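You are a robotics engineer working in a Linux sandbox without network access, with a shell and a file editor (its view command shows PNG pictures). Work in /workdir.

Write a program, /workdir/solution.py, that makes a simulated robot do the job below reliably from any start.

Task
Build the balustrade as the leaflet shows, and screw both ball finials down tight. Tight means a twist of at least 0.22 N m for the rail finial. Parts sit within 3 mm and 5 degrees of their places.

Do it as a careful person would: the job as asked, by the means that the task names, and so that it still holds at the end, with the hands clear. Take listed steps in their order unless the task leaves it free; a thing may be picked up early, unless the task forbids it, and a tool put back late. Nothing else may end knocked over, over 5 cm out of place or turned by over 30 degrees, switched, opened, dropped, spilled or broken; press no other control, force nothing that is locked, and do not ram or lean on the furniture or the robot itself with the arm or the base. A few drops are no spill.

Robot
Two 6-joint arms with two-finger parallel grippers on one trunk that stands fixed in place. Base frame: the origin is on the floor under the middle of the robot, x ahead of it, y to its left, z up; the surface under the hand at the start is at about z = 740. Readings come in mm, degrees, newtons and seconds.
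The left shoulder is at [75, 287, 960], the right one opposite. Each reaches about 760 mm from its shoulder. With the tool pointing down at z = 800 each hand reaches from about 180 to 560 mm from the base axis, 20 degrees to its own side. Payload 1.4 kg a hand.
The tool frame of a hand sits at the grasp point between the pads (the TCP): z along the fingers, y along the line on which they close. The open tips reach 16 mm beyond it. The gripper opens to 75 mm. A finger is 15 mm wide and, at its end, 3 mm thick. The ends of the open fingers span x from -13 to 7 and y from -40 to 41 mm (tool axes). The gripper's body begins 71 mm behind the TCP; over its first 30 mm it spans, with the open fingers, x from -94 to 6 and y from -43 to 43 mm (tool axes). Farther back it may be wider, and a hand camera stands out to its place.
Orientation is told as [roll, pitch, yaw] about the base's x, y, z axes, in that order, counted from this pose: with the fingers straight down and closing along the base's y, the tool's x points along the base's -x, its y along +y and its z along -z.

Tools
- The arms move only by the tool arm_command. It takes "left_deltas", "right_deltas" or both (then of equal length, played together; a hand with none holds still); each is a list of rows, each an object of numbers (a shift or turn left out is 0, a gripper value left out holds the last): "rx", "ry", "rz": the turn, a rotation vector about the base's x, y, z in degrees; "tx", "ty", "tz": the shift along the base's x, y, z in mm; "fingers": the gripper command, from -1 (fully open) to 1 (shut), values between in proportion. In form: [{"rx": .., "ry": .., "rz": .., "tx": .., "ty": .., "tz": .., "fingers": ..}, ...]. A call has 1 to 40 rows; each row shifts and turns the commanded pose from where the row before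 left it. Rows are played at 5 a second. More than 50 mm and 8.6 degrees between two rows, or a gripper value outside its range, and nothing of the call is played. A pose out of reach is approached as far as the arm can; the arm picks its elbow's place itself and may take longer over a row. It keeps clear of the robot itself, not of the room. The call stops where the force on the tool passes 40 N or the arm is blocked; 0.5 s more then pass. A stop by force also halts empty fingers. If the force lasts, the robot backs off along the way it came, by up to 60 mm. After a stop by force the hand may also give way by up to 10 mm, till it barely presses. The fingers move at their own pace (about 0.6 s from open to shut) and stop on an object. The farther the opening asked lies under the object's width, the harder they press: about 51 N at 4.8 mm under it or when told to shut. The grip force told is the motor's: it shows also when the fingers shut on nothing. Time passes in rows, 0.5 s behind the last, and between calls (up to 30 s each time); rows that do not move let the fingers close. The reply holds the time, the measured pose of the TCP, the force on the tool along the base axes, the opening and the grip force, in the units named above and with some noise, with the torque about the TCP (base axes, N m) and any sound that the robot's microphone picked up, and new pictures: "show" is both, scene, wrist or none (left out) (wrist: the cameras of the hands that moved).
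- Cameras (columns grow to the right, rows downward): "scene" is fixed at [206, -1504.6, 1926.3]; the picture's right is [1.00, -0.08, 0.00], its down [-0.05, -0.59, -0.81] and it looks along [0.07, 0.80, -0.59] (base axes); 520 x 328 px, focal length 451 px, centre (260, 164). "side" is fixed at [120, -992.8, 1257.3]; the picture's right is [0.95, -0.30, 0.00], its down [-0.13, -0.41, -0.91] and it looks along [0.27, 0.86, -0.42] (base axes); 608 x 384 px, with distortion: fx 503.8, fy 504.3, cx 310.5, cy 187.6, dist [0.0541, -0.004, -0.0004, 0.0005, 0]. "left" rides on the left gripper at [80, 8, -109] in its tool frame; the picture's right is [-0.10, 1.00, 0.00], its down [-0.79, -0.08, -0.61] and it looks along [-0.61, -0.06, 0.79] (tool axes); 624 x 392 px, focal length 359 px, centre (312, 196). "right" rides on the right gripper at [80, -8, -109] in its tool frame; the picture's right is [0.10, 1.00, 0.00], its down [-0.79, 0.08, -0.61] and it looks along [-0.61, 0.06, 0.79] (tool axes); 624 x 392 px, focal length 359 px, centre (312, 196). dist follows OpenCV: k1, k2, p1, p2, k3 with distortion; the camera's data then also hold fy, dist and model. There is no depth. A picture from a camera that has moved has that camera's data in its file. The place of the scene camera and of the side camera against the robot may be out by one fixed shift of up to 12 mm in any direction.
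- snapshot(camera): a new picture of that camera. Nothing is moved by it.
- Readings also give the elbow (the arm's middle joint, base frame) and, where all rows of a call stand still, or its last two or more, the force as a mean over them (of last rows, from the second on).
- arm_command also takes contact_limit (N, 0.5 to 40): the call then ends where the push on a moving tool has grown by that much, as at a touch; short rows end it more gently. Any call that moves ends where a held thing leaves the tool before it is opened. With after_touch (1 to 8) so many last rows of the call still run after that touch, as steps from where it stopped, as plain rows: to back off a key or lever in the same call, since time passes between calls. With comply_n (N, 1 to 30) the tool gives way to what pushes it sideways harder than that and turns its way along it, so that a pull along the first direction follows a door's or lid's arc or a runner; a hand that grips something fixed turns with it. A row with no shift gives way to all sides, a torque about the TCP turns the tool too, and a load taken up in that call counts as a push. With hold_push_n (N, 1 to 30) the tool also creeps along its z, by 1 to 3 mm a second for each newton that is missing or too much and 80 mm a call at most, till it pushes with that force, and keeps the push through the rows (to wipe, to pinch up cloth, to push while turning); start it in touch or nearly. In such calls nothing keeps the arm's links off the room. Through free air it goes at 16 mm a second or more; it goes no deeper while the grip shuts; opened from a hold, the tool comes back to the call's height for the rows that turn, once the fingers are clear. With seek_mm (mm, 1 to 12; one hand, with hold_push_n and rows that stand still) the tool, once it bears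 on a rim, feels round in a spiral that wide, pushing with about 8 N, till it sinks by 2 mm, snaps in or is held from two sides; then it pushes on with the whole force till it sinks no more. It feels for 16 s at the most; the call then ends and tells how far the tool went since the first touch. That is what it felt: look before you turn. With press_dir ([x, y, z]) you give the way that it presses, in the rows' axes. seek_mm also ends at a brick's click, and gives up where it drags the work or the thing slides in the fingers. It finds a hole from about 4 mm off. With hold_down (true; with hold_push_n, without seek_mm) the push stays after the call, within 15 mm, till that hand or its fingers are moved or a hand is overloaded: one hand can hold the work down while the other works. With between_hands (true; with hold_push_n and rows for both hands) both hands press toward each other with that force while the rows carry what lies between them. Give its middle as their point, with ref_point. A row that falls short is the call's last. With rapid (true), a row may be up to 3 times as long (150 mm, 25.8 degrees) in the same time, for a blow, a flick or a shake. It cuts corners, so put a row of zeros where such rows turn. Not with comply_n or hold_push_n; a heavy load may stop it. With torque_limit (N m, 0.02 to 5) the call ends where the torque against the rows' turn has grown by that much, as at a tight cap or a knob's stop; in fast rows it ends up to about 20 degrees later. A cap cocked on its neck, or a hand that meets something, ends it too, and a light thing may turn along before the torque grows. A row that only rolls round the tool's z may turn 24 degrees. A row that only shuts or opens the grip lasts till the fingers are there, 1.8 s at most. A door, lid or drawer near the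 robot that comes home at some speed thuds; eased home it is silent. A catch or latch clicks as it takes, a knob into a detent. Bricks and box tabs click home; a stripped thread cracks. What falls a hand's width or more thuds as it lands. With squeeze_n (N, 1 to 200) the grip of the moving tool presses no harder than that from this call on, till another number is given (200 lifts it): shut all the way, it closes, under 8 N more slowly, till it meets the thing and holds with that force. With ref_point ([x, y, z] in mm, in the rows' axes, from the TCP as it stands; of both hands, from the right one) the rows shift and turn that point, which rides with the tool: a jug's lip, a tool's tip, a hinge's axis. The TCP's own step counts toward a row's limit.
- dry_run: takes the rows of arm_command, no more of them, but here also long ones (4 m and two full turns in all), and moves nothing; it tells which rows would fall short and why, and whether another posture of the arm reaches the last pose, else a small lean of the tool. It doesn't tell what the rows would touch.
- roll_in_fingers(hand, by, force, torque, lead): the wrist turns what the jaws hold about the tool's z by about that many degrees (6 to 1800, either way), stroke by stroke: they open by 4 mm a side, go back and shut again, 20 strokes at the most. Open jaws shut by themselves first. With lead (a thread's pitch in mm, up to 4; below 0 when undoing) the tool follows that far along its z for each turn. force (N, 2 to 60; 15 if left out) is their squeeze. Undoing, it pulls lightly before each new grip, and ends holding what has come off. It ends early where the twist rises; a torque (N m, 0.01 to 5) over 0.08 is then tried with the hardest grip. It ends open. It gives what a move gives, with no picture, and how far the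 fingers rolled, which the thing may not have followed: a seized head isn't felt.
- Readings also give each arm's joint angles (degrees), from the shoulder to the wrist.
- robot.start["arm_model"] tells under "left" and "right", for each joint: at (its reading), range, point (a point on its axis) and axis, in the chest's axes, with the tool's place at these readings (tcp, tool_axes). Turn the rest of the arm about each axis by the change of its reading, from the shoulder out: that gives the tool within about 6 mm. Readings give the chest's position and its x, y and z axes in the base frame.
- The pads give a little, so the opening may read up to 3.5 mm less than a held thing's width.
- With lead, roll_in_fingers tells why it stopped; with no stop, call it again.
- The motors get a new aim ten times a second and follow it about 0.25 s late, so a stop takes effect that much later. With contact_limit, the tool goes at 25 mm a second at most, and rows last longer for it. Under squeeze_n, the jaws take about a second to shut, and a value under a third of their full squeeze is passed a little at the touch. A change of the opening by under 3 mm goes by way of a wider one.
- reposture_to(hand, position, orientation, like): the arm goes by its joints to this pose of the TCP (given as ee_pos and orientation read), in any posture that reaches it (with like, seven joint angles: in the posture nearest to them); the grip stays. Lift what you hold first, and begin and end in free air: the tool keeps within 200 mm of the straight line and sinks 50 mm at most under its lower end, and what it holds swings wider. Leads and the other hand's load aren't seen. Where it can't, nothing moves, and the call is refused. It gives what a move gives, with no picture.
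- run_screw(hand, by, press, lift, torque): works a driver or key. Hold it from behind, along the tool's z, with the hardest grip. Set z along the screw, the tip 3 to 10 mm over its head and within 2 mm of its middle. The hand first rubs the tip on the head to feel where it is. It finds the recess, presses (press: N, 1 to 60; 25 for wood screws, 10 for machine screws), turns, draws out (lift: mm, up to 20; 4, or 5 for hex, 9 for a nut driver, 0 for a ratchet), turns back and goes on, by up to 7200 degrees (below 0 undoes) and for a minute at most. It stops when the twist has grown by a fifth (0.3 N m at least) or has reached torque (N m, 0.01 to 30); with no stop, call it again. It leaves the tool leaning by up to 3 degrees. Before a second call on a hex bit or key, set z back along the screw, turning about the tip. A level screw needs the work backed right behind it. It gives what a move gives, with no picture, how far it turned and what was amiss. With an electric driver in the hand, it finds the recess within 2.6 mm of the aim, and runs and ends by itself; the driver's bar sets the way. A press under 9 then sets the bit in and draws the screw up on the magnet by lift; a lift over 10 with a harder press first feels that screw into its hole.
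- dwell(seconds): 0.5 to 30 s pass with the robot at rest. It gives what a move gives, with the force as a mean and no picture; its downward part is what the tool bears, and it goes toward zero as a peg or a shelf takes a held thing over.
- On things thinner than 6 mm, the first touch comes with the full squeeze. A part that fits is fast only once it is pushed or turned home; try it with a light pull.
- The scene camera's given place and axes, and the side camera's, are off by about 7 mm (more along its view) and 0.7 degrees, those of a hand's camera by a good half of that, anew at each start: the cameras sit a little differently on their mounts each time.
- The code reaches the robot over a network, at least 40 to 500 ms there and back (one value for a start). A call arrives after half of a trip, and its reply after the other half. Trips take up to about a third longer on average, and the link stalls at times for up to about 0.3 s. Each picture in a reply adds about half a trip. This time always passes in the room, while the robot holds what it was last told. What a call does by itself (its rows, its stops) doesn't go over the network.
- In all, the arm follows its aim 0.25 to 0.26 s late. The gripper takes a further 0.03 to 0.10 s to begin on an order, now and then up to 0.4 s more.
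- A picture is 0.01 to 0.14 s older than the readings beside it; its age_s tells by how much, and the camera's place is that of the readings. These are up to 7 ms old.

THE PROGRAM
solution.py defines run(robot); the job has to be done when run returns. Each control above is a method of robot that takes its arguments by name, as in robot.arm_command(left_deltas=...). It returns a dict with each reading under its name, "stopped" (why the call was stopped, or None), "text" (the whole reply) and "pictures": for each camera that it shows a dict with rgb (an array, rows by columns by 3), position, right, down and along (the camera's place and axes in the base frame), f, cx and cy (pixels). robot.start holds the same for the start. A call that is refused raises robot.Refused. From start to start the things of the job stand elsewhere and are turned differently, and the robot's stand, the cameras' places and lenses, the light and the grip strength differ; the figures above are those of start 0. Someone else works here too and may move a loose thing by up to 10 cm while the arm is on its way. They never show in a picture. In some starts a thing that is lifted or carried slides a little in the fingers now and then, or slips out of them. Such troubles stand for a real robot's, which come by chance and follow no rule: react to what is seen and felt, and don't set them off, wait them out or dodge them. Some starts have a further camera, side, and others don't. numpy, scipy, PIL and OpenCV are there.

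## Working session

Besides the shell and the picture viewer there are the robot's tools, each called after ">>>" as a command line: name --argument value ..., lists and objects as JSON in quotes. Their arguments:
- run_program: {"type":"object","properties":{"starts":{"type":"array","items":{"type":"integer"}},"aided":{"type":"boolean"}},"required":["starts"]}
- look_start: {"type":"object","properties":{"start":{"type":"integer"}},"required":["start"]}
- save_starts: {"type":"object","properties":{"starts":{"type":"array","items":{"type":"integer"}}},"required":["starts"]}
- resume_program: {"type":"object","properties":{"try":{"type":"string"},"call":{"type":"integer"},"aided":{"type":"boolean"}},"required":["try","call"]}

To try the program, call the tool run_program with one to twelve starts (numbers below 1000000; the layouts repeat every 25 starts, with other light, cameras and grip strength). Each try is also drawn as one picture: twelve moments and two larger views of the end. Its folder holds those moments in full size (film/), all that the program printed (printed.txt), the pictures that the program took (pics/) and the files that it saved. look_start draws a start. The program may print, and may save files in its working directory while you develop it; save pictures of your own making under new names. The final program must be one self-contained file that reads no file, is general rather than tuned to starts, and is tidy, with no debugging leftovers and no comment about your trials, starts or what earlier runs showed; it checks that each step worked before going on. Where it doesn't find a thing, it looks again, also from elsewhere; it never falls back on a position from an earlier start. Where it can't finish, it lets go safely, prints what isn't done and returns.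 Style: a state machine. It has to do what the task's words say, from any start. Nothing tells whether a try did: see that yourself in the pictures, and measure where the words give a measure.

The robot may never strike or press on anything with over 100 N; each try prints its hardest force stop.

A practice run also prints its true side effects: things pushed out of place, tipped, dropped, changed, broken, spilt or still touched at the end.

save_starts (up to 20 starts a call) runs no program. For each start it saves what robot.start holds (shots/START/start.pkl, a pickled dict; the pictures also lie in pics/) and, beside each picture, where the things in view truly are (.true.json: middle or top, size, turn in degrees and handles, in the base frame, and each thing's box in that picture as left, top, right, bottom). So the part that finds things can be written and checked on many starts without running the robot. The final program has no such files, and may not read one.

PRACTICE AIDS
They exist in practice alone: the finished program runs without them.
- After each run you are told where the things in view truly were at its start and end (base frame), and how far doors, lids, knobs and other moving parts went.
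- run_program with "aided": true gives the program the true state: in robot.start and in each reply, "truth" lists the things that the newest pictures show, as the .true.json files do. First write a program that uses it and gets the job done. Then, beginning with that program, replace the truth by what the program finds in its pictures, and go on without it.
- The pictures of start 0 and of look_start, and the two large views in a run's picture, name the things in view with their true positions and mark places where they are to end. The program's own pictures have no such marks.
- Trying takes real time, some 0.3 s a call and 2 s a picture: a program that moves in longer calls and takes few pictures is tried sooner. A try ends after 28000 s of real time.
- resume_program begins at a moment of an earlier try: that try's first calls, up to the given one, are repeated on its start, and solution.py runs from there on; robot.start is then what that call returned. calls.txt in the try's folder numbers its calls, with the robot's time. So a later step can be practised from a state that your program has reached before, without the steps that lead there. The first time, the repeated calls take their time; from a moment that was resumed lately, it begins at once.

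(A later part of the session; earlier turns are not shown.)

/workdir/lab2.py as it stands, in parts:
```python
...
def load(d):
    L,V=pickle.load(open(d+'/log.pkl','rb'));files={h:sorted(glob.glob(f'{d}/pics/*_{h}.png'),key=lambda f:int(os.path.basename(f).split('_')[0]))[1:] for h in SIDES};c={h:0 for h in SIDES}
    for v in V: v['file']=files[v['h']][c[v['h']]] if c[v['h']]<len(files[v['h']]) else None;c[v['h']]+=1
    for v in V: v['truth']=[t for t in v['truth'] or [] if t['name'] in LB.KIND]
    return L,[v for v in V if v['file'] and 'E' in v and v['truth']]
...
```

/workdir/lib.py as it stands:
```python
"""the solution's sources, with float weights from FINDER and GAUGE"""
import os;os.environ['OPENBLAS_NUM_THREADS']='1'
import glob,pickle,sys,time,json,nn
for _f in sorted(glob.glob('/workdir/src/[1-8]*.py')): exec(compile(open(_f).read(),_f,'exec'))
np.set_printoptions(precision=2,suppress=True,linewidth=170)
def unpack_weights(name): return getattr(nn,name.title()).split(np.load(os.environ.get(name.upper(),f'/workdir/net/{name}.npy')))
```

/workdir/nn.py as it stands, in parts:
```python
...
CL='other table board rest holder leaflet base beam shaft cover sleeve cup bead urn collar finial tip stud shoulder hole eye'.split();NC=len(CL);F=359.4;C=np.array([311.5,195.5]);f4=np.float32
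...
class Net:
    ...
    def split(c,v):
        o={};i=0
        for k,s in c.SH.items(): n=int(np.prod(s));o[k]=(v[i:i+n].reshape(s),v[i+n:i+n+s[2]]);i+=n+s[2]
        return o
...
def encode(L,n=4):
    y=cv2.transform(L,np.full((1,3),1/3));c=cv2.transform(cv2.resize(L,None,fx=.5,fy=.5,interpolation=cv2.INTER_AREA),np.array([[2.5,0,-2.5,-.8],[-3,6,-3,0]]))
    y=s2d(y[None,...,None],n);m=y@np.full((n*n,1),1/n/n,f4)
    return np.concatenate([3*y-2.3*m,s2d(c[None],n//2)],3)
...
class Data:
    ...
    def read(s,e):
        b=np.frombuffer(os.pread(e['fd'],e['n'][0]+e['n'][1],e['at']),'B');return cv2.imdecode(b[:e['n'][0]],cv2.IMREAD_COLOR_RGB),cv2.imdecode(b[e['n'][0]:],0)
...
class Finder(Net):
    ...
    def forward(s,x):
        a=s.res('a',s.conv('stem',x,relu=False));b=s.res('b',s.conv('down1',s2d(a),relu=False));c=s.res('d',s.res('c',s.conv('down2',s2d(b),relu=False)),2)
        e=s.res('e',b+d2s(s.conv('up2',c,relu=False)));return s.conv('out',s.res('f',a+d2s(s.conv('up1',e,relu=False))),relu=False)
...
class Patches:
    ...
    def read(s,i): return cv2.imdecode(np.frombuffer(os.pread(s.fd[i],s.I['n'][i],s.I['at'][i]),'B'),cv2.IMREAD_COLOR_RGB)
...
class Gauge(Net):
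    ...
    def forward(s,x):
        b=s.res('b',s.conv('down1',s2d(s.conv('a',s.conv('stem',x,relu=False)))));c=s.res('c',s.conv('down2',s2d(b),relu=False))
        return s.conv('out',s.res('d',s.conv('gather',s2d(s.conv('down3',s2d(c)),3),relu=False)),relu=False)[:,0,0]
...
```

```bash
cd /workdir && cat ev3.py; sed -n 95,184p src/50_eye.py
```

```text
"""ev3.py glob nets... : kind and sense of centred patches, for usual and odd poses"""
from nn import *
D=Patches(sorted(f[:-3] for f in glob.glob(sys.argv[1])));P=D.I;J=np.flatnonzero((P['kind']>8)&(P['kind']<16)&(P['size']>20)&(P['doubt']==0));a=P['axis'][J];K=P['kind'][J]
X=[]
for j in J:
    im=cv2.warpAffine(D.read(j),np.array([[1.5,0,55.5-1.5*23.5],[0,1.5,55.5-1.5*23.5]]),(48,48),flags=cv2.WARP_INVERSE_MAP|cv2.INTER_LINEAR);X.append(np.log(im+f4(12))-f4(4.5))
odd=(abs(a[:,0])>.1)|(a[:,1]>0)|(a[:,2]>.1)
for f in sys.argv[2:]:
    net=Gauge(np.load(f));o=np.vstack([net.forward(encode(np.vstack(X[i:i+64]),2).reshape(-1,24,24,6)) for i in range(0,len(X),64)]);hit=o[:,1:13].argmax(1)+9==K;top=(o[:,23:26]*.5*a).sum(1)
    S=(o[:,17:23]*.5)[:,[[0,3,4],[3,1,5],[4,5,2]]];ax=np.linalg.eigh(S)[1][:,:,2];ang=np.degrees(np.arccos(np.clip(abs((ax*a).sum(1)),0,1)));print(f)
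    for k in range(9,16):
        print('  %-7s'%CL[k],*('%s n%4d miss %4.1f%% sense %4.1f%% ang %4.1f/%4.1f off %.3f |'%(n,m.sum(),100-100*hit[m].mean(),100*(top[m]<0).mean()*(k in(9,11,13,15)),*np.percentile(ang[m],[50,90]),np.median(np.linalg.norm(o[m,13:15]*.2,axis=1))) for n,m in(('usual',(K==k)&~odd),('odd',(K==k)&odd)) if m.any()))
        answer = self.layer("out", self.block("f", fine + unfold(self.layer("up1", middle))))[0]
        return softmax(answer[..., :13]), 16 * answer[..., 13:15], 24 * np.exp(answer[..., 15])


class Gauge(Net):
    """For each crop of 48 x 48 pixels: kind, shift of the middle, blur, size and axis of the thing in it."""

    def __call__(self, crops):
        x = self.rectified("a", self.layer("stem", encode(crops, 2)))
        x = self.block("c", self.layer("down2", fold(self.block("b", self.rectified("down1", fold(x))))))
        x = self.block("d", self.layer("gather", fold(self.rectified("down3", fold(x)), 3)))
        x = self.layer("out", x)[:, 0, 0]
        return (softmax(x[:, :13]), 0.2 * x[:, 13:15], 0.05 * np.exp(np.clip(x[:, 15], -2, 3)), 0.2 * x[:, 16],
                0.5 * x[:, 17:23][:, [[0, 3, 4], [3, 1, 5], [4, 5, 2]]], 0.5 * x[:, 23:26])


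class Eye:
    """The finder proposes things; the gauge homes in on each, in crops that stand upright."""

    def __init__(self):
        self.finder, self.gauge = Finder("finder"), Gauge("gauge")
        rays = sheet_rays(sheet_grid(1))
        self.tangents = (rays[..., :2] / rays[..., 2:]).astype(np.float32)

    def candidates(self, view):
        """Rays and angular sizes of likely things. The view keeps the map of surfaces."""
        source = self.tangents * np.float32(view.focal) + view.lens()[:2, 2].astype(np.float32)
        odds, shifts, sizes = self.finder(cv2.remap(view.rgb, source, None, cv2.INTER_LINEAR))
        rays = unit(np.dstack([*np.meshgrid(*(np.arange(n // 4) for n in view.rgb.shape[1::-1])),
                               np.ones(np.array(view.rgb.shape[:2]) // 4)]) @ np.linalg.inv(view.lens(4)).T)
        cells = (2 * SHEET_FOCAL * rays[..., :2] / (1 + rays[..., 2:]) + np.array(SHEET[::-1]) / 2) / 4 - 0.5
        view.surfaces = cv2.remap(odds, cells.astype(np.float32), None, cv2.INTER_LINEAR,
                                  borderMode=cv2.BORDER_REPLICATE)[..., :len(SURFACES)]
        shares = odds[..., len(SURFACES):].sum(2)
        voters = shares > 0.3
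        spots, sizes, shares = (sheet_grid(4) + shifts)[voters], sizes[voters], shares[voters]
        groups, found = cKDTree(spots).query_ball_point(spots, 2 + 0.35 * sizes), []
        free = np.ones(len(spots), bool)
        for first in np.argsort([-shares[group].sum() for group in groups]):
            group = groups[first]
            if free[first] and shares[group].sum() > 1 + sizes[first] ** 2 / 400:
                spot, size = np.average(spots[group], 0, shares[group]), np.median(sizes[group])
                free &= norm(spots - spot) > 0.7 * size
                ray = sheet_rays(spot)
                found.append((ray, size * (1 + ray[2]) / (2 * SHEET_FOCAL)))
        return found[:40]

    def measure(self, view, rays, sizes, up, mirror):
        """One pass of the gauge; all that it tells is turned into the camera's axes."""
        right = unit(np.cross(1e-4 * EX - up, rays))
        frames = np.stack([mirror * right, np.cross(rays, right), rays], 2)
        crops = []
        for frame, pitch in zip(frames, sizes / 34):
            warp = view.lens() @ frame @ [[pitch, 0, -47.5 * pitch], [0, pitch, -47.5 * pitch], [0, 0, 1]]
            crop = cv2.warpPerspective(view.rgb, warp, (96, 96), flags=cv2.WARP_INVERSE_MAP | cv2.INTER_LINEAR)
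            crops.append(cv2.GaussianBlur(cv2.resize(crop, (48, 48), interpolation=cv2.INTER_AREA), (3, 3), 0.4))
        odds, shifts, blurs, growth, spreads, tops = self.gauge(np.array(crops))
        rays = unit(apply(frames, np.c_[shifts * sizes[:, None], np.ones(len(rays))]))
        return rays, sizes * np.exp(np.clip(growth, -0.5, 0.5)), odds, blurs, frames @ spreads @ inverse(frames), apply(frames, tops)

    def read(self, view, up, expected=()):
        """The sightings in a view; `expected` adds candidates where things are thought to be."""
        candidates = self.candidates(view) + list(expected)
        if not candidates:
            return []
        rays, sizes = map(np.array, zip(*candidates))
        for mirror in (1, -1):
            rays, sizes, odds, *_ = self.measure(view, rays, sizes, up, mirror)
            keep = []
            for i in np.argsort(odds[:, 0]):
                if odds[i, 0] < 0.9 and all(norm(rays[keep] - rays[i]) > 0.15 * sizes[i]):
                    keep.append(i)
            if not keep:
                return []
            rays, sizes = rays[keep], sizes[keep]
        passes = [self.measure(view, rays, sizes, up, mirror) for mirror in (1, -1)]
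        found = []
        for before, ray, size, odds, blur, spread, top in zip(rays, *(np.mean(pair, 0) for pair in zip(*passes))):
            kind = list(SPANS)[odds[1:].argmax()]
            blur = np.hypot(blur, norm(ray - before) / size / 2)
            axis = np.linalg.eigh(spread)[1][:, 2]
            quality = odds[1:].max() * min(1.0, 0.07 / blur) * min(1.0, size * view.focal / 12)
            found.append(Sighting(kind, unit(ray), SPANS[kind] / size, blur,
                                  axis * np.copysign(1, axis @ top), abs(axis @ top), quality))
        found.sort(key=lambda sighting: -sighting.quality)
        return [s for i, s in enumerate(found) if s.quality > 0.3 and view.shows(s.ray, -5) and not any(
            norm(s.ray - better.ray) * s.distance < (0.6 if better.kind == s.kind else 0.2) * SPANS[s.kind]
            for better in found[:i])]
```

```bash
cd /workdir && cat > ev4.py <<'E'
"""ev4.py glob net : sense by slope and size"""
from nn import *
D=Patches(sorted(f[:-3] for f in glob.glob(sys.argv[1])));P=D.I;print(P.dtype.names)
J=np.flatnonzero(np.isin(P['kind'],(9,11,13,15))&(P['size']>12)&(P['doubt']==0));a=P['axis'][J];K=P['kind'][J]
X=[np.log(cv2.warpAffine(D.read(j),np.array([[1.5,0,55.5-1.5*23.5],[0,1.5,55.5-1.5*23.5]]),(48,48),flags=cv2.WARP_INVERSE_MAP|cv2.INTER_LINEAR)+f4(12))-f4(4.5) for j in J]
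net=Gauge(np.load(sys.argv[2]));o=np.vstack([net.forward(encode(np.vstack(X[i:i+64]),2).reshape(-1,24,24,6)) for i in range(0,len(X),64)]);top=(o[:,23:26]*.5*a).sum(1)
slope=np.degrees(np.arcsin(abs(a[:,2])));st=abs(a[:,0])<.1;size=P['size'][J]
for k in(9,11,13,15):
  for nm,g in(('up',st&(a[:,1]<=0)&(a[:,2]<=0)),('down',st&(a[:,1]>=0)&(a[:,2]>=0)),('other',~st)):
    for lo,hi in((12,35),(35,300)):
      m0=(K==k)&g&(size>=lo)&(size<hi)
      if m0.sum()>5: print('%-7s%-6s%3d'%(CL[k],nm,lo),*('| n%3d %3.0f%% %.2f'%(m.sum(),100*(top[m]<0).mean(),top[m].mean()) if m.any() else '|'+' '*15 for m in(m0&(slope>=s)&(slope<s+15) for s in range(0,90,15))))
E
python3 ev4.py 'lab/024*.ix' net/g6.npy
```

```text
('kind', 'axis', 'weight', 'often', 'doubt', 'size', 'at', 'n', 'pic', 'row')
cover  up     12 | n 61   0% 0.93 | n120   0% 1.00 | n 65   2% 0.98 | n 51   0% 1.00 | n 48   0% 0.98 | n 15   0% 1.00
cover  up     35 | n 18   0% 0.97 | n 21   0% 0.98 | n 40   0% 0.99 | n 53   2% 0.97 | n 17   0% 0.99 | n  9   0% 0.95
cover  down   12 | n 32  25% 0.41 | n 72   0% 0.95 | n 37   0% 0.96 | n 15   0% 0.97 | n  3   0% 0.96 | n  1   0% 0.99
cover  down   35 | n  2   0% 0.91 | n 14   0% 0.97 | n 65   0% 0.98 | n 72   1% 0.97 | n 46   0% 0.95 | n 12   0% 0.97
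cover  other  12 | n 26   0% 0.92 | n 18   6% 0.94 | n  9   0% 1.00 | n  3   0% 1.00 | n  6   0% 0.99 |               
cover  other  35 | n  6   0% 0.58 | n  9   0% 0.80 | n  3   0% 0.87 | n  3   0% 1.00 | n  4   0% 0.99 |               
cup    up     12 | n  8   0% 0.97 | n 11   0% 0.88 | n  3   0% 0.99 | n 14   0% 0.99 | n 24   0% 1.00 | n  9   0% 1.01
cup    up     35 | n  9   0% 1.00 | n  5   0% 0.99 |                | n  8   0% 0.98 | n  4   0% 0.99 | n  7   0% 1.01
cup    down   12 | n  9  33% 0.36 | n 26   0% 0.93 | n 40   0% 0.98 | n 25   0% 0.98 | n  3   0% 0.74 | n  1   0% 1.03
cup    down   35 | n 15   0% 0.96 | n 17   0% 0.98 | n 32   0% 0.98 | n 54   0% 0.99 | n 33   0% 0.93 | n 12   8% 0.89
cup    other  12 | n 41   2% 0.90 | n 33   0% 0.93 | n 27   0% 0.95 | n 29   3% 0.90 | n 10  20% 0.65 | n  3   0% 1.03
cup    other  35 | n 88   2% 0.94 | n 80   1% 0.95 | n 42   0% 0.99 | n 18   0% 1.01 | n  4   0% 0.98 | n  1   0% 1.01
urn    up     12 | n  5   0% 0.99 | n  5   0% 0.95 | n  7   0% 1.00 | n 14   0% 0.98 | n 14   0% 1.01 | n  2   0% 1.00
urn    up     35 | n  2   0% 1.01 | n  4   0% 0.75 | n  9   0% 0.96 | n 10   0% 0.99 | n  3  33% 0.44 | n  8   0% 0.87
urn    down   12 | n  4   0% 0.98 | n 13   0% 0.93 | n  9   0% 0.96 | n  2  50% 0.44 | n  5   0% 0.87 | n  2   0% 0.84
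urn    down   35 | n 10   0% 1.00 | n 34   0% 0.95 | n 80   1% 0.98 | n 85   0% 0.99 | n 51   0% 1.01 | n 23   4% 0.86
urn    other  12 | n 27   7% 0.82 | n 18   6% 0.81 | n 23   9% 0.83 | n 17   6% 0.92 | n 10  10% 0.75 | n  2  50% 0.03
urn    other  35 | n126   1% 0.93 | n115   0% 0.95 | n 90   2% 0.94 | n 55   5% 0.86 | n 19   5% 0.84 | n  7   0% 0.90
finial up     12 | n 62   2% 0.85 | n 98   0% 0.93 | n 69   0% 0.97 | n 61   0% 0.98 | n 65   0% 0.98 | n 13   0% 0.92
finial up     35 | n 21   0% 0.98 | n 18   0% 0.90 | n 24   0% 0.96 | n 43   0% 0.99 | n 19   0% 0.96 | n 16   0% 0.96
finial other  12 | n 90   1% 0.91 | n 72   0% 0.89 | n 66   2% 0.88 | n 63   6% 0.85 | n 45   0% 0.90 | n  6   0% 0.93
finial other  35 | n 82   2% 0.89 | n 75   1% 0.94 | n 34   0% 0.96 | n 19   0% 0.92 | n 14   0% 0.95 | n  6   0% 0.88
```

```bash
cd /workdir && grep -h "CHECK" runs/01[7-9]*/dev.txt runs/02[01]*/dev.txt | wc -l; grep "look None" runs/01[7-9]*/dev.txt runs/02[01]*/dev.txt | sed 's/|.*|//' | cut -c6-190; echo; grep -h -o "look [0-9.]* true \[[^]]*\] z[0-9]* t[0-9]*" runs/01[7-9]*/dev.txt runs/02[01]*/dev.txt | python3 -c "
import sys,re,numpy as np
R=[]
for l in sys.stdin:
    m=re.match(r'look (\S+) true \[(.*)\] z(\d+) t(\d+)',l);R.append((float(m[1]),*map(float,m[2].split()),int(m[3]),int(m[4])))
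R=np.array(R);print(len(R));e=R[:,0]-R[:,3]
for z in np.unique(R[:,3]):
    m=R[:,3]==z;print(z,m.sum(),'err %.1f..%.1f'%(e[m].min(),e[m].max()),'xy max %.1f'%np.hypot(*R[m,1:3].T).max(),'tilt',R[m,4].max())
"
```

```text
498
019_start155/dev.txt:880/358 CHECK look None true [-1.  -0.1] z101 t180 Step 5: the urn is in place.
019_start169/dev.txt:646/230 CHECK look None true [0.1 0.5] z97 t0 Step 3: the rod is in place.
019_start173/dev.txt:507/209 CHECK look None true [ 0. -0.] z97 t0 Step 3: the rod is in place.
019_start174/dev.txt:533/213 CHECK look None true [-0.5  0.2] z97 t0 Step 3: the rod is in place.
021_start178/dev.txt:732/300 CHECK look None  Step 3: the rod is in place.
021_start197/dev.txt:1350/536 CHECK look None  Step 8: the finial is in place.
021_start197/dev.txt:1358/542 TIGHTEN look None  Trouble: the finial is not on its stud.

499
49.0 70 err -0.7..0.7 xy max 1.8 tilt 0.0
55.0 32 err -0.7..1.0 xy max 1.5 tilt 0.0
63.0 64 err -1.8..0.6 xy max 2.2 tilt 180.0
97.0 97 err -1.5..0.9 xy max 1.4 tilt 0.0
101.0 30 err -0.9..1.0 xy max 2.3 tilt 0.0
102.0 62 err -0.3..1.1 xy max 3.0 tilt 180.0
179.0 29 err -1.0..0.5 xy max 1.4 tilt 0.0
194.0 56 err -1.0..1.0 xy max 2.4 tilt 180.0
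223.0 30 err -1.4..4.2 xy max 1.8 tilt 0.0
230.0 29 err -1.1..1.1 xy max 1.7 tilt 0.0
```

```bash
cd /workdir && grep -n -B3 -A6 "look None" runs/021_start178/dev.txt | cut -c1-330; echo; grep -n -B3 -A3 "look None" runs/021_start197/dev.txt | cut -c1-330; echo; grep -h "WIGGLE" runs/01[7-9]*/dev.txt runs/02[01]*/dev.txt | grep -v Trouble| sed 's/load.*entry/ entry/' | cut -c1-200 | awk 'gsub(/WIGGLE/,"W")>1' | head -40
```

```text
36-642/267 CHOOSE true [580. 119. 751.] t94
37-659/274 PICK rod L-60 [582. 119. 761.] t92  e [ 1.7 -0.4 10.4] gap 10.4
38-719/294 FIT x60 drop0 load [-19.2  -0.2  17.3] e [-8.6 -5.2 -4. ] seen [-1, 'no'] entry  WIGGLE 2 17.8 WIGGLE 3.5 16.9 WIGGLE 5 16.8 rel true [  4. -10.] z120 t165
39:732/300 CHECK look None  Step 3: the rod is in place.
40-736/302 CHOOSE true [347.  -1. 755.] t0
41-750/309 PICK cup L25 [347.  -1. 755.] t0  e [-1.2  0.   0.2] gap 36.1
42-770/319 FIT x0 drop60 load [2.6 0.  8.9] e [0.3 1.1 1.3] seen [0] entry true [ 1. -1.] z196 t0 rel true [1. 1.] z113 t0
43-773/321 CHECK look 55.5 true [-1. -1.] z55 t0 Step 4: the cup is in place.
44-777/323 CHOOSE true [333. 171. 763.] t0
45-801/331 PICK sleeve R55 [333. 172. 763.] t0  e [ 0.   0.9 -0. ] gap 21.4

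50-1292/512 TIGHTEN |0.03 38 -97  |0.11 38 -97  |0.07 38 -97  |0.06 38 -97  |0.09 38 -97  |0.06 38 -97  |0.11 38 -97  |0.09 38 -97  |0.09 38 -97  |0.09 38 -97  |0.09 38 -97  |0.08 38 -97  |0.11 38 -97  |0.10 38 -97  |0.08 38 -97  |-0.31 38 -97 S:stopped in row 21 (right hand) |0.54 38 -97  look 224.5 
51-1312/521 PICK finial R60 [ 325. -355.  778.] t0  e [ 0.2 -0.1  0. ] gap 33.9
52-1332/529 FIT x125 drop0 load [ 5.3 -0.  10. ] e [-0.1 -0.7  0.7] seen [0] entry true [-0.9 -1.7] z235 t0 rel true [ 2.2 -3.6] z232 t2
53:1350/536 CHECK look None  Step 8: the finial is in place.
54:1358/542 TIGHTEN look None  Trouble: the finial is not on its stud.
55-1382/552 PICK finial L-35 [664. 235. 753.] t64 REST e [ 0.5 -0.5 -1. ] gap 33.5
56-1397/559 SET_DOWN load [ 0.7  0.1 14.7] e [ 0.8 -1.1 -0.8] seen [0] rel 
57-1417/568 PICK finial L50 [256. 501. 763.] t0  e [ 2.6  0.2 -0. ] gap 33.5

718/260 FIT x60 drop0  entry  W 2 6.0 W 3.5 6.1 rel true [-0.3  0.4] z97 t1
952/398 FIT x0 drop0  entry true [-3.6 -0. ] z220 t1 W 2 8.3 W 3.5 6.9 rel true [-1.4  0.3] z179 t0
1444/616 FIT x0 drop0  entry true [1.1 0.9] z217 t1 W 2 8.2 W 3.5 7.3 W 5 7.1 rel true [-1.   0.1] z179 t1
719/294 FIT x60 drop0  entry  W 2 17.8 W 3.5 16.9 W 5 16.8 rel true [  4. -10.] z120 t165
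413/155 FIT x60 drop0  entry true [-5.6  2.6] z125 t6 W 2 13.6 W 3.5 11.3 W 5 9.0 rel true [-4.8  2. ] z101 t4
830/332 FIT x0 drop45  entry true [-1.2 -2.9] z216 t4 W 2 17.8 W 2 4.2 rel true [-1.   3.5] z146 t3
```

```bash
cd /workdir && grep -h -o "seen \[[^]]*\]" runs/01[7-9]*/dev.txt runs/02[01]*/dev.txt | sort | uniq -c | sort -rn | head -20;  grep "seen \[[^]]*'no'\]" runs/01[7-9]*/dev.txt runs/02[01]*/dev.txt | cut -c6-260 | head -20; tail -n1 net/g7.log net/f5.log
```

```text
    455 seen [0]
    106 seen [-1, 0]
     13 seen [0, -1]
      9 seen [0, 0]
      4 seen [-1, 'no']
      3 seen ['no', 0]
      2 seen [0, 'no']
      1 seen ['no']
      1 seen ['no', 'no']
017_start126/dev.txt:502/196 FIT x60 drop0 load [39.3  0.1 15.3] e [-0.1  0.2  0.4] seen [-1, 'no'] entry  WIGGLE 2 6.9 rel true [0. 1.] z97 t0
017_start145/dev.txt:383/157 FIT x0 drop0 load [46.5  0.1 42.3] e [ 1.  -2.2  0.2] seen [-1, 'no']
017_start145/dev.txt:467/193 FIT x-60 drop0 load [30.6 -0.1 32.3] e [-0.5 -1.4 -0. ] seen [-1, 'no'] entry  rel true [-0.6 -2.7] z97 t2
019_start155/dev.txt:745/305 SET_DOWN load [-0.5  0.  -1.7] e [-1.3  1.  -0.5] seen ['no'] rel 
019_start164/dev.txt:967/420 SET_DOWN load [ 2.5  0.  14.3] e [ 0.3 -1.3  3.3] seen ['no', 'no'] rel 
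019_start169/dev.txt:718/260 FIT x60 drop0 load [34.5 -0.  26.2] e [-0.5 -0.5  0.3] seen [0, 'no'] entry  WIGGLE 2 6.0 WIGGLE 3.5 6.1 rel true [-0.3  0.4] z97 t1
019_start174/dev.txt:952/398 FIT x0 drop0 load [ 1.6 -0.   1.2] e [ 4.7 -3.1 -0.2] seen [0, 'no'] entry true [-3.6 -0. ] z220 t1 WIGGLE 2 8.3 WIGGLE 3.5 6.9 rel true [-1.4  0.3] z179 t0
021_start178/dev.txt:719/294 FIT x60 drop0 load [-19.2  -0.2  17.3] e [-8.6 -5.2 -4. ] seen [-1, 'no'] entry  WIGGLE 2 17.8 WIGGLE 3.5 16.9 WIGGLE 5 16.8 rel true [  4. -10.] z120 t165
==> net/g7.log <==
7 min step 3789 ce 0.2596 hit 0.9287 off 0.0799 scale 0.0566 axis 0.2107

==> net/f5.log <==
10 min step 2949 ce 0.1949 off 0.2412 scale 0.1636 hit 0.8709
```

```bash
cd /workdir && grep -h -A1 "PICK finial" runs/01[5-9]*/dev.txt runs/02[01]*/dev.txt | grep "FIT" | grep -o "entry true.*" | sed 's/entry true//' | awk '{print}' | sort | cut -c1-100 | paste - - | column -t -s$'\t' | head -50
```

```text
bash: column: command not found
```

```bash
cd /workdir && for f in runs/01[5-9]*/dev.txt runs/02[01]*/dev.txt; do grep -A3 "PICK finial" $f | grep -E " FIT | CHECK " | sed -E 's/.* FIT .*entry true//; s/.*CHECK look/ =>/; s/Step 8.*//; s/rel true//; s/true//' | tr -d '\n' | sed 's/t0 *\([[]\)/\1/g'; echo; done | grep -v '^$' | cut -c1-230
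```

```text
 [-0.1  0.6] z194 [-0.1  0.6] z194 t0 => 230.3  [-0.1  0.6] z194 t0 
 [-0.  -1.4] z194 [-0.  -1.4] z194 t0 => 230.0  [-0.  -1.4] z194 t0 
 [0.5 0.3] z194 [0.5 0.3] z194 t0 => 230.9  [0.5 0.3] z194 t0 
 [0. 0.] z194 [0. 0.] z194 t0 => 230.1  [0. 0.] z194 t0 
 [1. 0.] z194 [1. 0.] z194 t0 => 230.3  [1. 0.] z194 t0 
 [ 0.2 -1.8] z194 [-0.2 -0.9] z194 t0 => 229.7  [ 0.2 -1.8] z194 t0 
 [-1.1 -0.8] z194 [-1.1 -0.8] z194 t0 => 230.1  [-1.1 -0.8] z194 t0 
1090/442 FIT x-125 drop0 load [ 3.  -0.   4.4] e [nan nan nan] seen [0] entry  rel  => 230.6   [ 1.1 -0.6] z236 t1  [ 0.1 -0.6] z230 t0 => 230.5  [ 0.1 -0.6] z230 t0 
 [3.  0.1] z239 [-0.  -0.8] z230 t0 => 230.8  [-0.  -0.8] z230 t0 1633/607 FIT x125 drop0 load [2.2 0.1 4.5] e [nan nan nan] seen [0] entry  rel  => 229.2  
1101/415 FIT x-125 drop0 load [2.8 0.1 4.3] e [nan nan nan] seen [0] entry  rel  => 229.2   [-1. -0.] z235 t1  [0. 1.] z230 t0 => 229.8  [0. 1.] z230 t0 
 [2.1 0.4] z236 t1  [ 0.7 -0. ] z230 t0 => 228.9  [ 0.7 -0. ] z230 t0 1424/582 FIT x-125 drop0 load [2.9 0.  5.4] e [nan nan nan] seen [0] entry  rel  => 230.6  
1127/481 FIT x-125 drop0 load [2.9 0.1 5. ] e [nan nan nan] seen [0] entry  rel  => 230.3   [ 1. -2.] z234 t1  [ 0. -0.] z230 t0 => 230.3  [ 0. -0.] z230 t0 
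1375/573 FIT x125 drop0 load [3.2 0.2 4.6] e [nan nan nan] seen [0] entry  rel  => 230.9   [ 1. -2.] z235 [0. 1.] z230 t0 => 230.5  [0. 1.] z230 t0 
 [-1.  -2.2] z237 t1  [-0.  -0.2] z230 t0 => 229.0  [-0.  -0.2] z230 t0 1363/545 FIT x125 drop0 load [2.6 0.1 4.6] e [nan nan nan] seen [0] entry  rel  => 230.1  
 [0.2 3.2] z237 t2  [0.2 1. ] z230 t0 => 229.9  [0.2 1. ] z230 t0 1883/800 FIT x-125 drop0 load [ 2.2 -0.   3.8] e [nan nan nan] seen [0] entry  rel  => 229.6  
 [-1.6  1.2] z238 [0.3 0. ] z230 t0 => 230.4  [0.3 0. ] z230 t0 1429/573 FIT x125 drop0 load [1.6 0.1 3.9] e [nan nan nan] seen [0] entry  rel  => 229.6  
 [0.8 1.5] z237 [-0.3 -0.7] z230 t0 => 229.7  [-0.2 -1.7] z230 [-1.7 -0.4] z235 [0.3 0.7] z230 t0 => 229.7  [0.3 0.7] z230 t0 
1198/521 FIT x125 drop0 load [2.5 0.  3.8] e [nan nan nan] seen [0] entry  rel  => 229.8   [-0.9  0.3] z238 t1  [-0.1 -0.4] z230 t0 => 230.9  [-0.1 -0.4] z230 t0 
 [ 0.6 -0.3] z234 t1  [ 0.9 -1.3] z230 t0 => 230.2  [ 0.9 -1.3] z230 t0 1468/591 FIT x-125 drop0 load [ 3.5 -0.1  4.5] e [nan nan nan] seen [0] entry  rel  => 230.3  
 [-1.3  0.7] z236 t1  [-0.5 -0. ] z230 t0 => 231.1  [-0.5 -0. ] z230 t0 1521/634 FIT x-125 drop0 load [3.6 0.  3.7] e [nan nan nan] seen [0] entry  rel  => 230.2  
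 [ 0. -1.] z236 [0. 0.] z230 t0 => 230.7  [0. 0.] z230 [-1. -1.] z237 t1  [0. 1.] z230 t0 => 229.4  [0. 1.] z230 t0 
 [0.1 2.3] z233 [-0.2 -1.2] z230 t0 => 229.7  [-0.2 -1.2] z230 t0 1457/628 FIT x-125 drop0 load [2.9 0.1 3.7] e [nan nan nan] seen [0] entry  rel  => 230.2  
 [-0.1 -0.8] z234 t2  [-0.1 -0.8] z230 t0 => 229.6  [-0.1 -0.8] z230 [1.1 1. ] z237 t1  [0.1 0.8] z230 t0 => 230.8  [0.1 0.8] z230 t0 
 [1.9 1.7] z233 t1 Trouble: the right arm was held up: out of reach.1232/504 FIT x-125 drop0 Trouble: something is in the right arm's way.1239/510 FIT x-125 drop0 Trouble: something is in the right arm's way.
1297/515 FIT x-125 drop0 load [ 4.6 -0.  10.3] e [nan nan nan] seen [0] entry  rel  => 229.6   [0. 1.] z235 t1  [0. 1.] z230 t0 => 230.2  [0. 1.] z230 t0 
1114/466 FIT x125 drop0 load [0.8 0.  3.8] e [nan nan nan] seen [0] entry  rel  => 230.5   [ 0.2 -1. ] z237 t1  [-0.4 -0.1] z230 t0 => 230.6  [-0.4 -0.1] z230 t0 
1612/692 FIT x-125 drop0 load [ 0.3 -0.1  3.9] e [nan nan nan] seen [0] entry  rel  => 230.0  1891/780 FIT x125 drop0 DROP finial [ 435. -337.  918.] Trouble: dropped. [ 2.1 -0.7] z235 t1  [ 0.1 -0.6] z230 t0 => 229.5  [ 0.1 -0.6]
1117/426 FIT x-125 drop0 load [2.6 0.1 3.5] e [nan nan nan] seen [0] entry  rel  => 230.8   [ 0.4 -1.6] z237 [0.2 0.4] z230 t0 => 230.1  [0.2 0.4] z230 t0 
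 [ 0. -1.] z238 [0. 0.] z230 t0 => 230.0  [0. 0.] z230 t0 2142/867 FIT x125 drop0 DROP finial [ 544. -192.  944.] Trouble: dropped.2295/926 FIT x125 drop0 load [2.  0.  3.5] e [nan nan nan] seen [0] entry  rel  => 230.1  
1174/433 FIT x125 drop0 load [6.  0.  7.7] e [nan nan nan] seen [0] entry  rel  => 229.8   [-0.6 -2.5] z239 t2  [ 0.7 -1. ] z230 t0 => 230.4  [ 0.7 -1. ] z230 t0 
1658/714 FIT x125 drop0 load [3.  0.2 3.4] e [nan nan nan] seen [0] entry  rel  => 230.0  
 [3.4 0.6] z236 [0.6 0.3] z230 t0 => 230.3  [0.6 0.3] z230 t0 1538/596 FIT x-125 drop0 Trouble: the right arm was held up: stopped in row 9 (right hand): the held thing left the tool; the commanded pose is now the measured one.
 [-1.  1.] z235 t1  [0. 0.] z230 t0 => 230.2  [0. 0.] z230 t0 1413/543 FIT x125 drop0 load [2.5 0.1 4.1] e [nan nan nan] seen [0] entry  rel  => 229.9  
 [2.  2.6] z236 t2  [ 0.7 -0.1] z230 t0 => 230.4  [ 0.7 -0.1] z230 t0 1605/652 FIT x-125 drop0 load [2.1 0.1 2.4] e [nan nan nan] seen [0] entry  rel  => 230.8  
1046/435 FIT x-125 drop0 load [2.3 0.1 3.1] e [nan nan nan] seen [0] entry  rel  => 229.9   [-0.9 -1.7] z235 [ 2.2 -3.6] z232 t2 => None   [-1.   1.3] z236 [ 0.  -0.8] z230 t0 => 229.9  [ 0.  -0.8] z230 t0 
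```

```bash
cd /workdir && cat > t9.py <<'E'
from lib import *
for f in sorted(glob.glob('runs/0[012]*/log.pkl')):
    try: log,views=pickle.load(open(f,'rb'))
    except Exception as e: continue
    for i,c in enumerate(log):
        q=c[3]
        if q.get('stopped') and 'left the tool' in q['stopped']:
            h='left' if 'left hand' in q['stopped'] else 'right'
            k=i
            while k>0 and not(log[k][4]=='PICK'): k-=1
            print(f[5:17],c[0],c[4],c[2].get(h+'_deltas'),q['stopped'][:18],np.round(q[h+'_ee_pos']),'gap',log[i-1][3][h+'_finger_gap'],'since pick',i-k,'%.0fs'%(q['clock']-log[k][3]['clock']),np.round(log[k][3][h+'_ee_pos']))
E
python3 t9.py
```

```text
016_start102 267 TIGHTEN 38 stopped in row 37  [ 488. -175.  980.] gap 34.4 since pick 117 452s [ 371. -512.  818.]
016_start102 284 TIGHTEN 36 stopped in row 23  [ 490. -157.  986.] gap 34.4 since pick 134 503s [ 371. -512.  818.]
016_start102 300 TIGHTEN 34 stopped in row 30  [ 491. -167.  983.] gap 34.4 since pick 150 549s [ 371. -512.  818.]
017_start143 101 FIT 23 stopped in row 9 ( [ 424.  259. 1039.] gap 48.2 since pick 1 3s [368. 245. 829.]
019_start169 147 SET_DOWN 34 stopped in row 34  [243. 478. 819.] gap 48.8 since pick 1 9s [  1. 483. 814.]
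019_start169 346 PICK 7 stopped in row 7 ( [608. -50. 844.] gap 44.0 since pick 0 0s [608. -50. 844.]
019_start171 127 PICK 6 stopped in row 6 ( [277.  82. 812.] gap 48.0 since pick 0 0s [277.  82. 812.]
021_start175 281 SET_DOWN 9 stopped in row 9 ( [590. 300. 795.] gap 21.6 since pick 4 14s [ 301. -104.  822.]
021_start186 594 FIT 34 stopped in row 9 ( [ 343. -423.  835.] gap 33.9 since pick 1 2s [ 265. -487.  811.]
023_start217 252 CHOOSE 15 stopped in row 9 ( [389. -38. 935.] gap 34.3 since pick 251 734s [320. 108. 982.]
024_start220 375 CHOOSE 9 stopped in row 8 ( [373.  56. 783.] gap 43.8 since pick 374 1177s [248. 482. 979.]
024_start220 523 CHOOSE 7 stopped in row 7 ( [394. -27. 814.] gap 36.6 since pick 522 1623s [248. 482. 979.]
024_start238 404 CHOOSE 16 stopped in row 8 ( [335. 149. 928.] gap 43.6 since pick 403 1025s [ 286. -170. 1008.]
024_start255 413 CHOOSE 21 stopped in row 1 ( [ 546. -525.  834.] gap 0.0 since pick 412 1085s [ 292. -265. 1019.]
```

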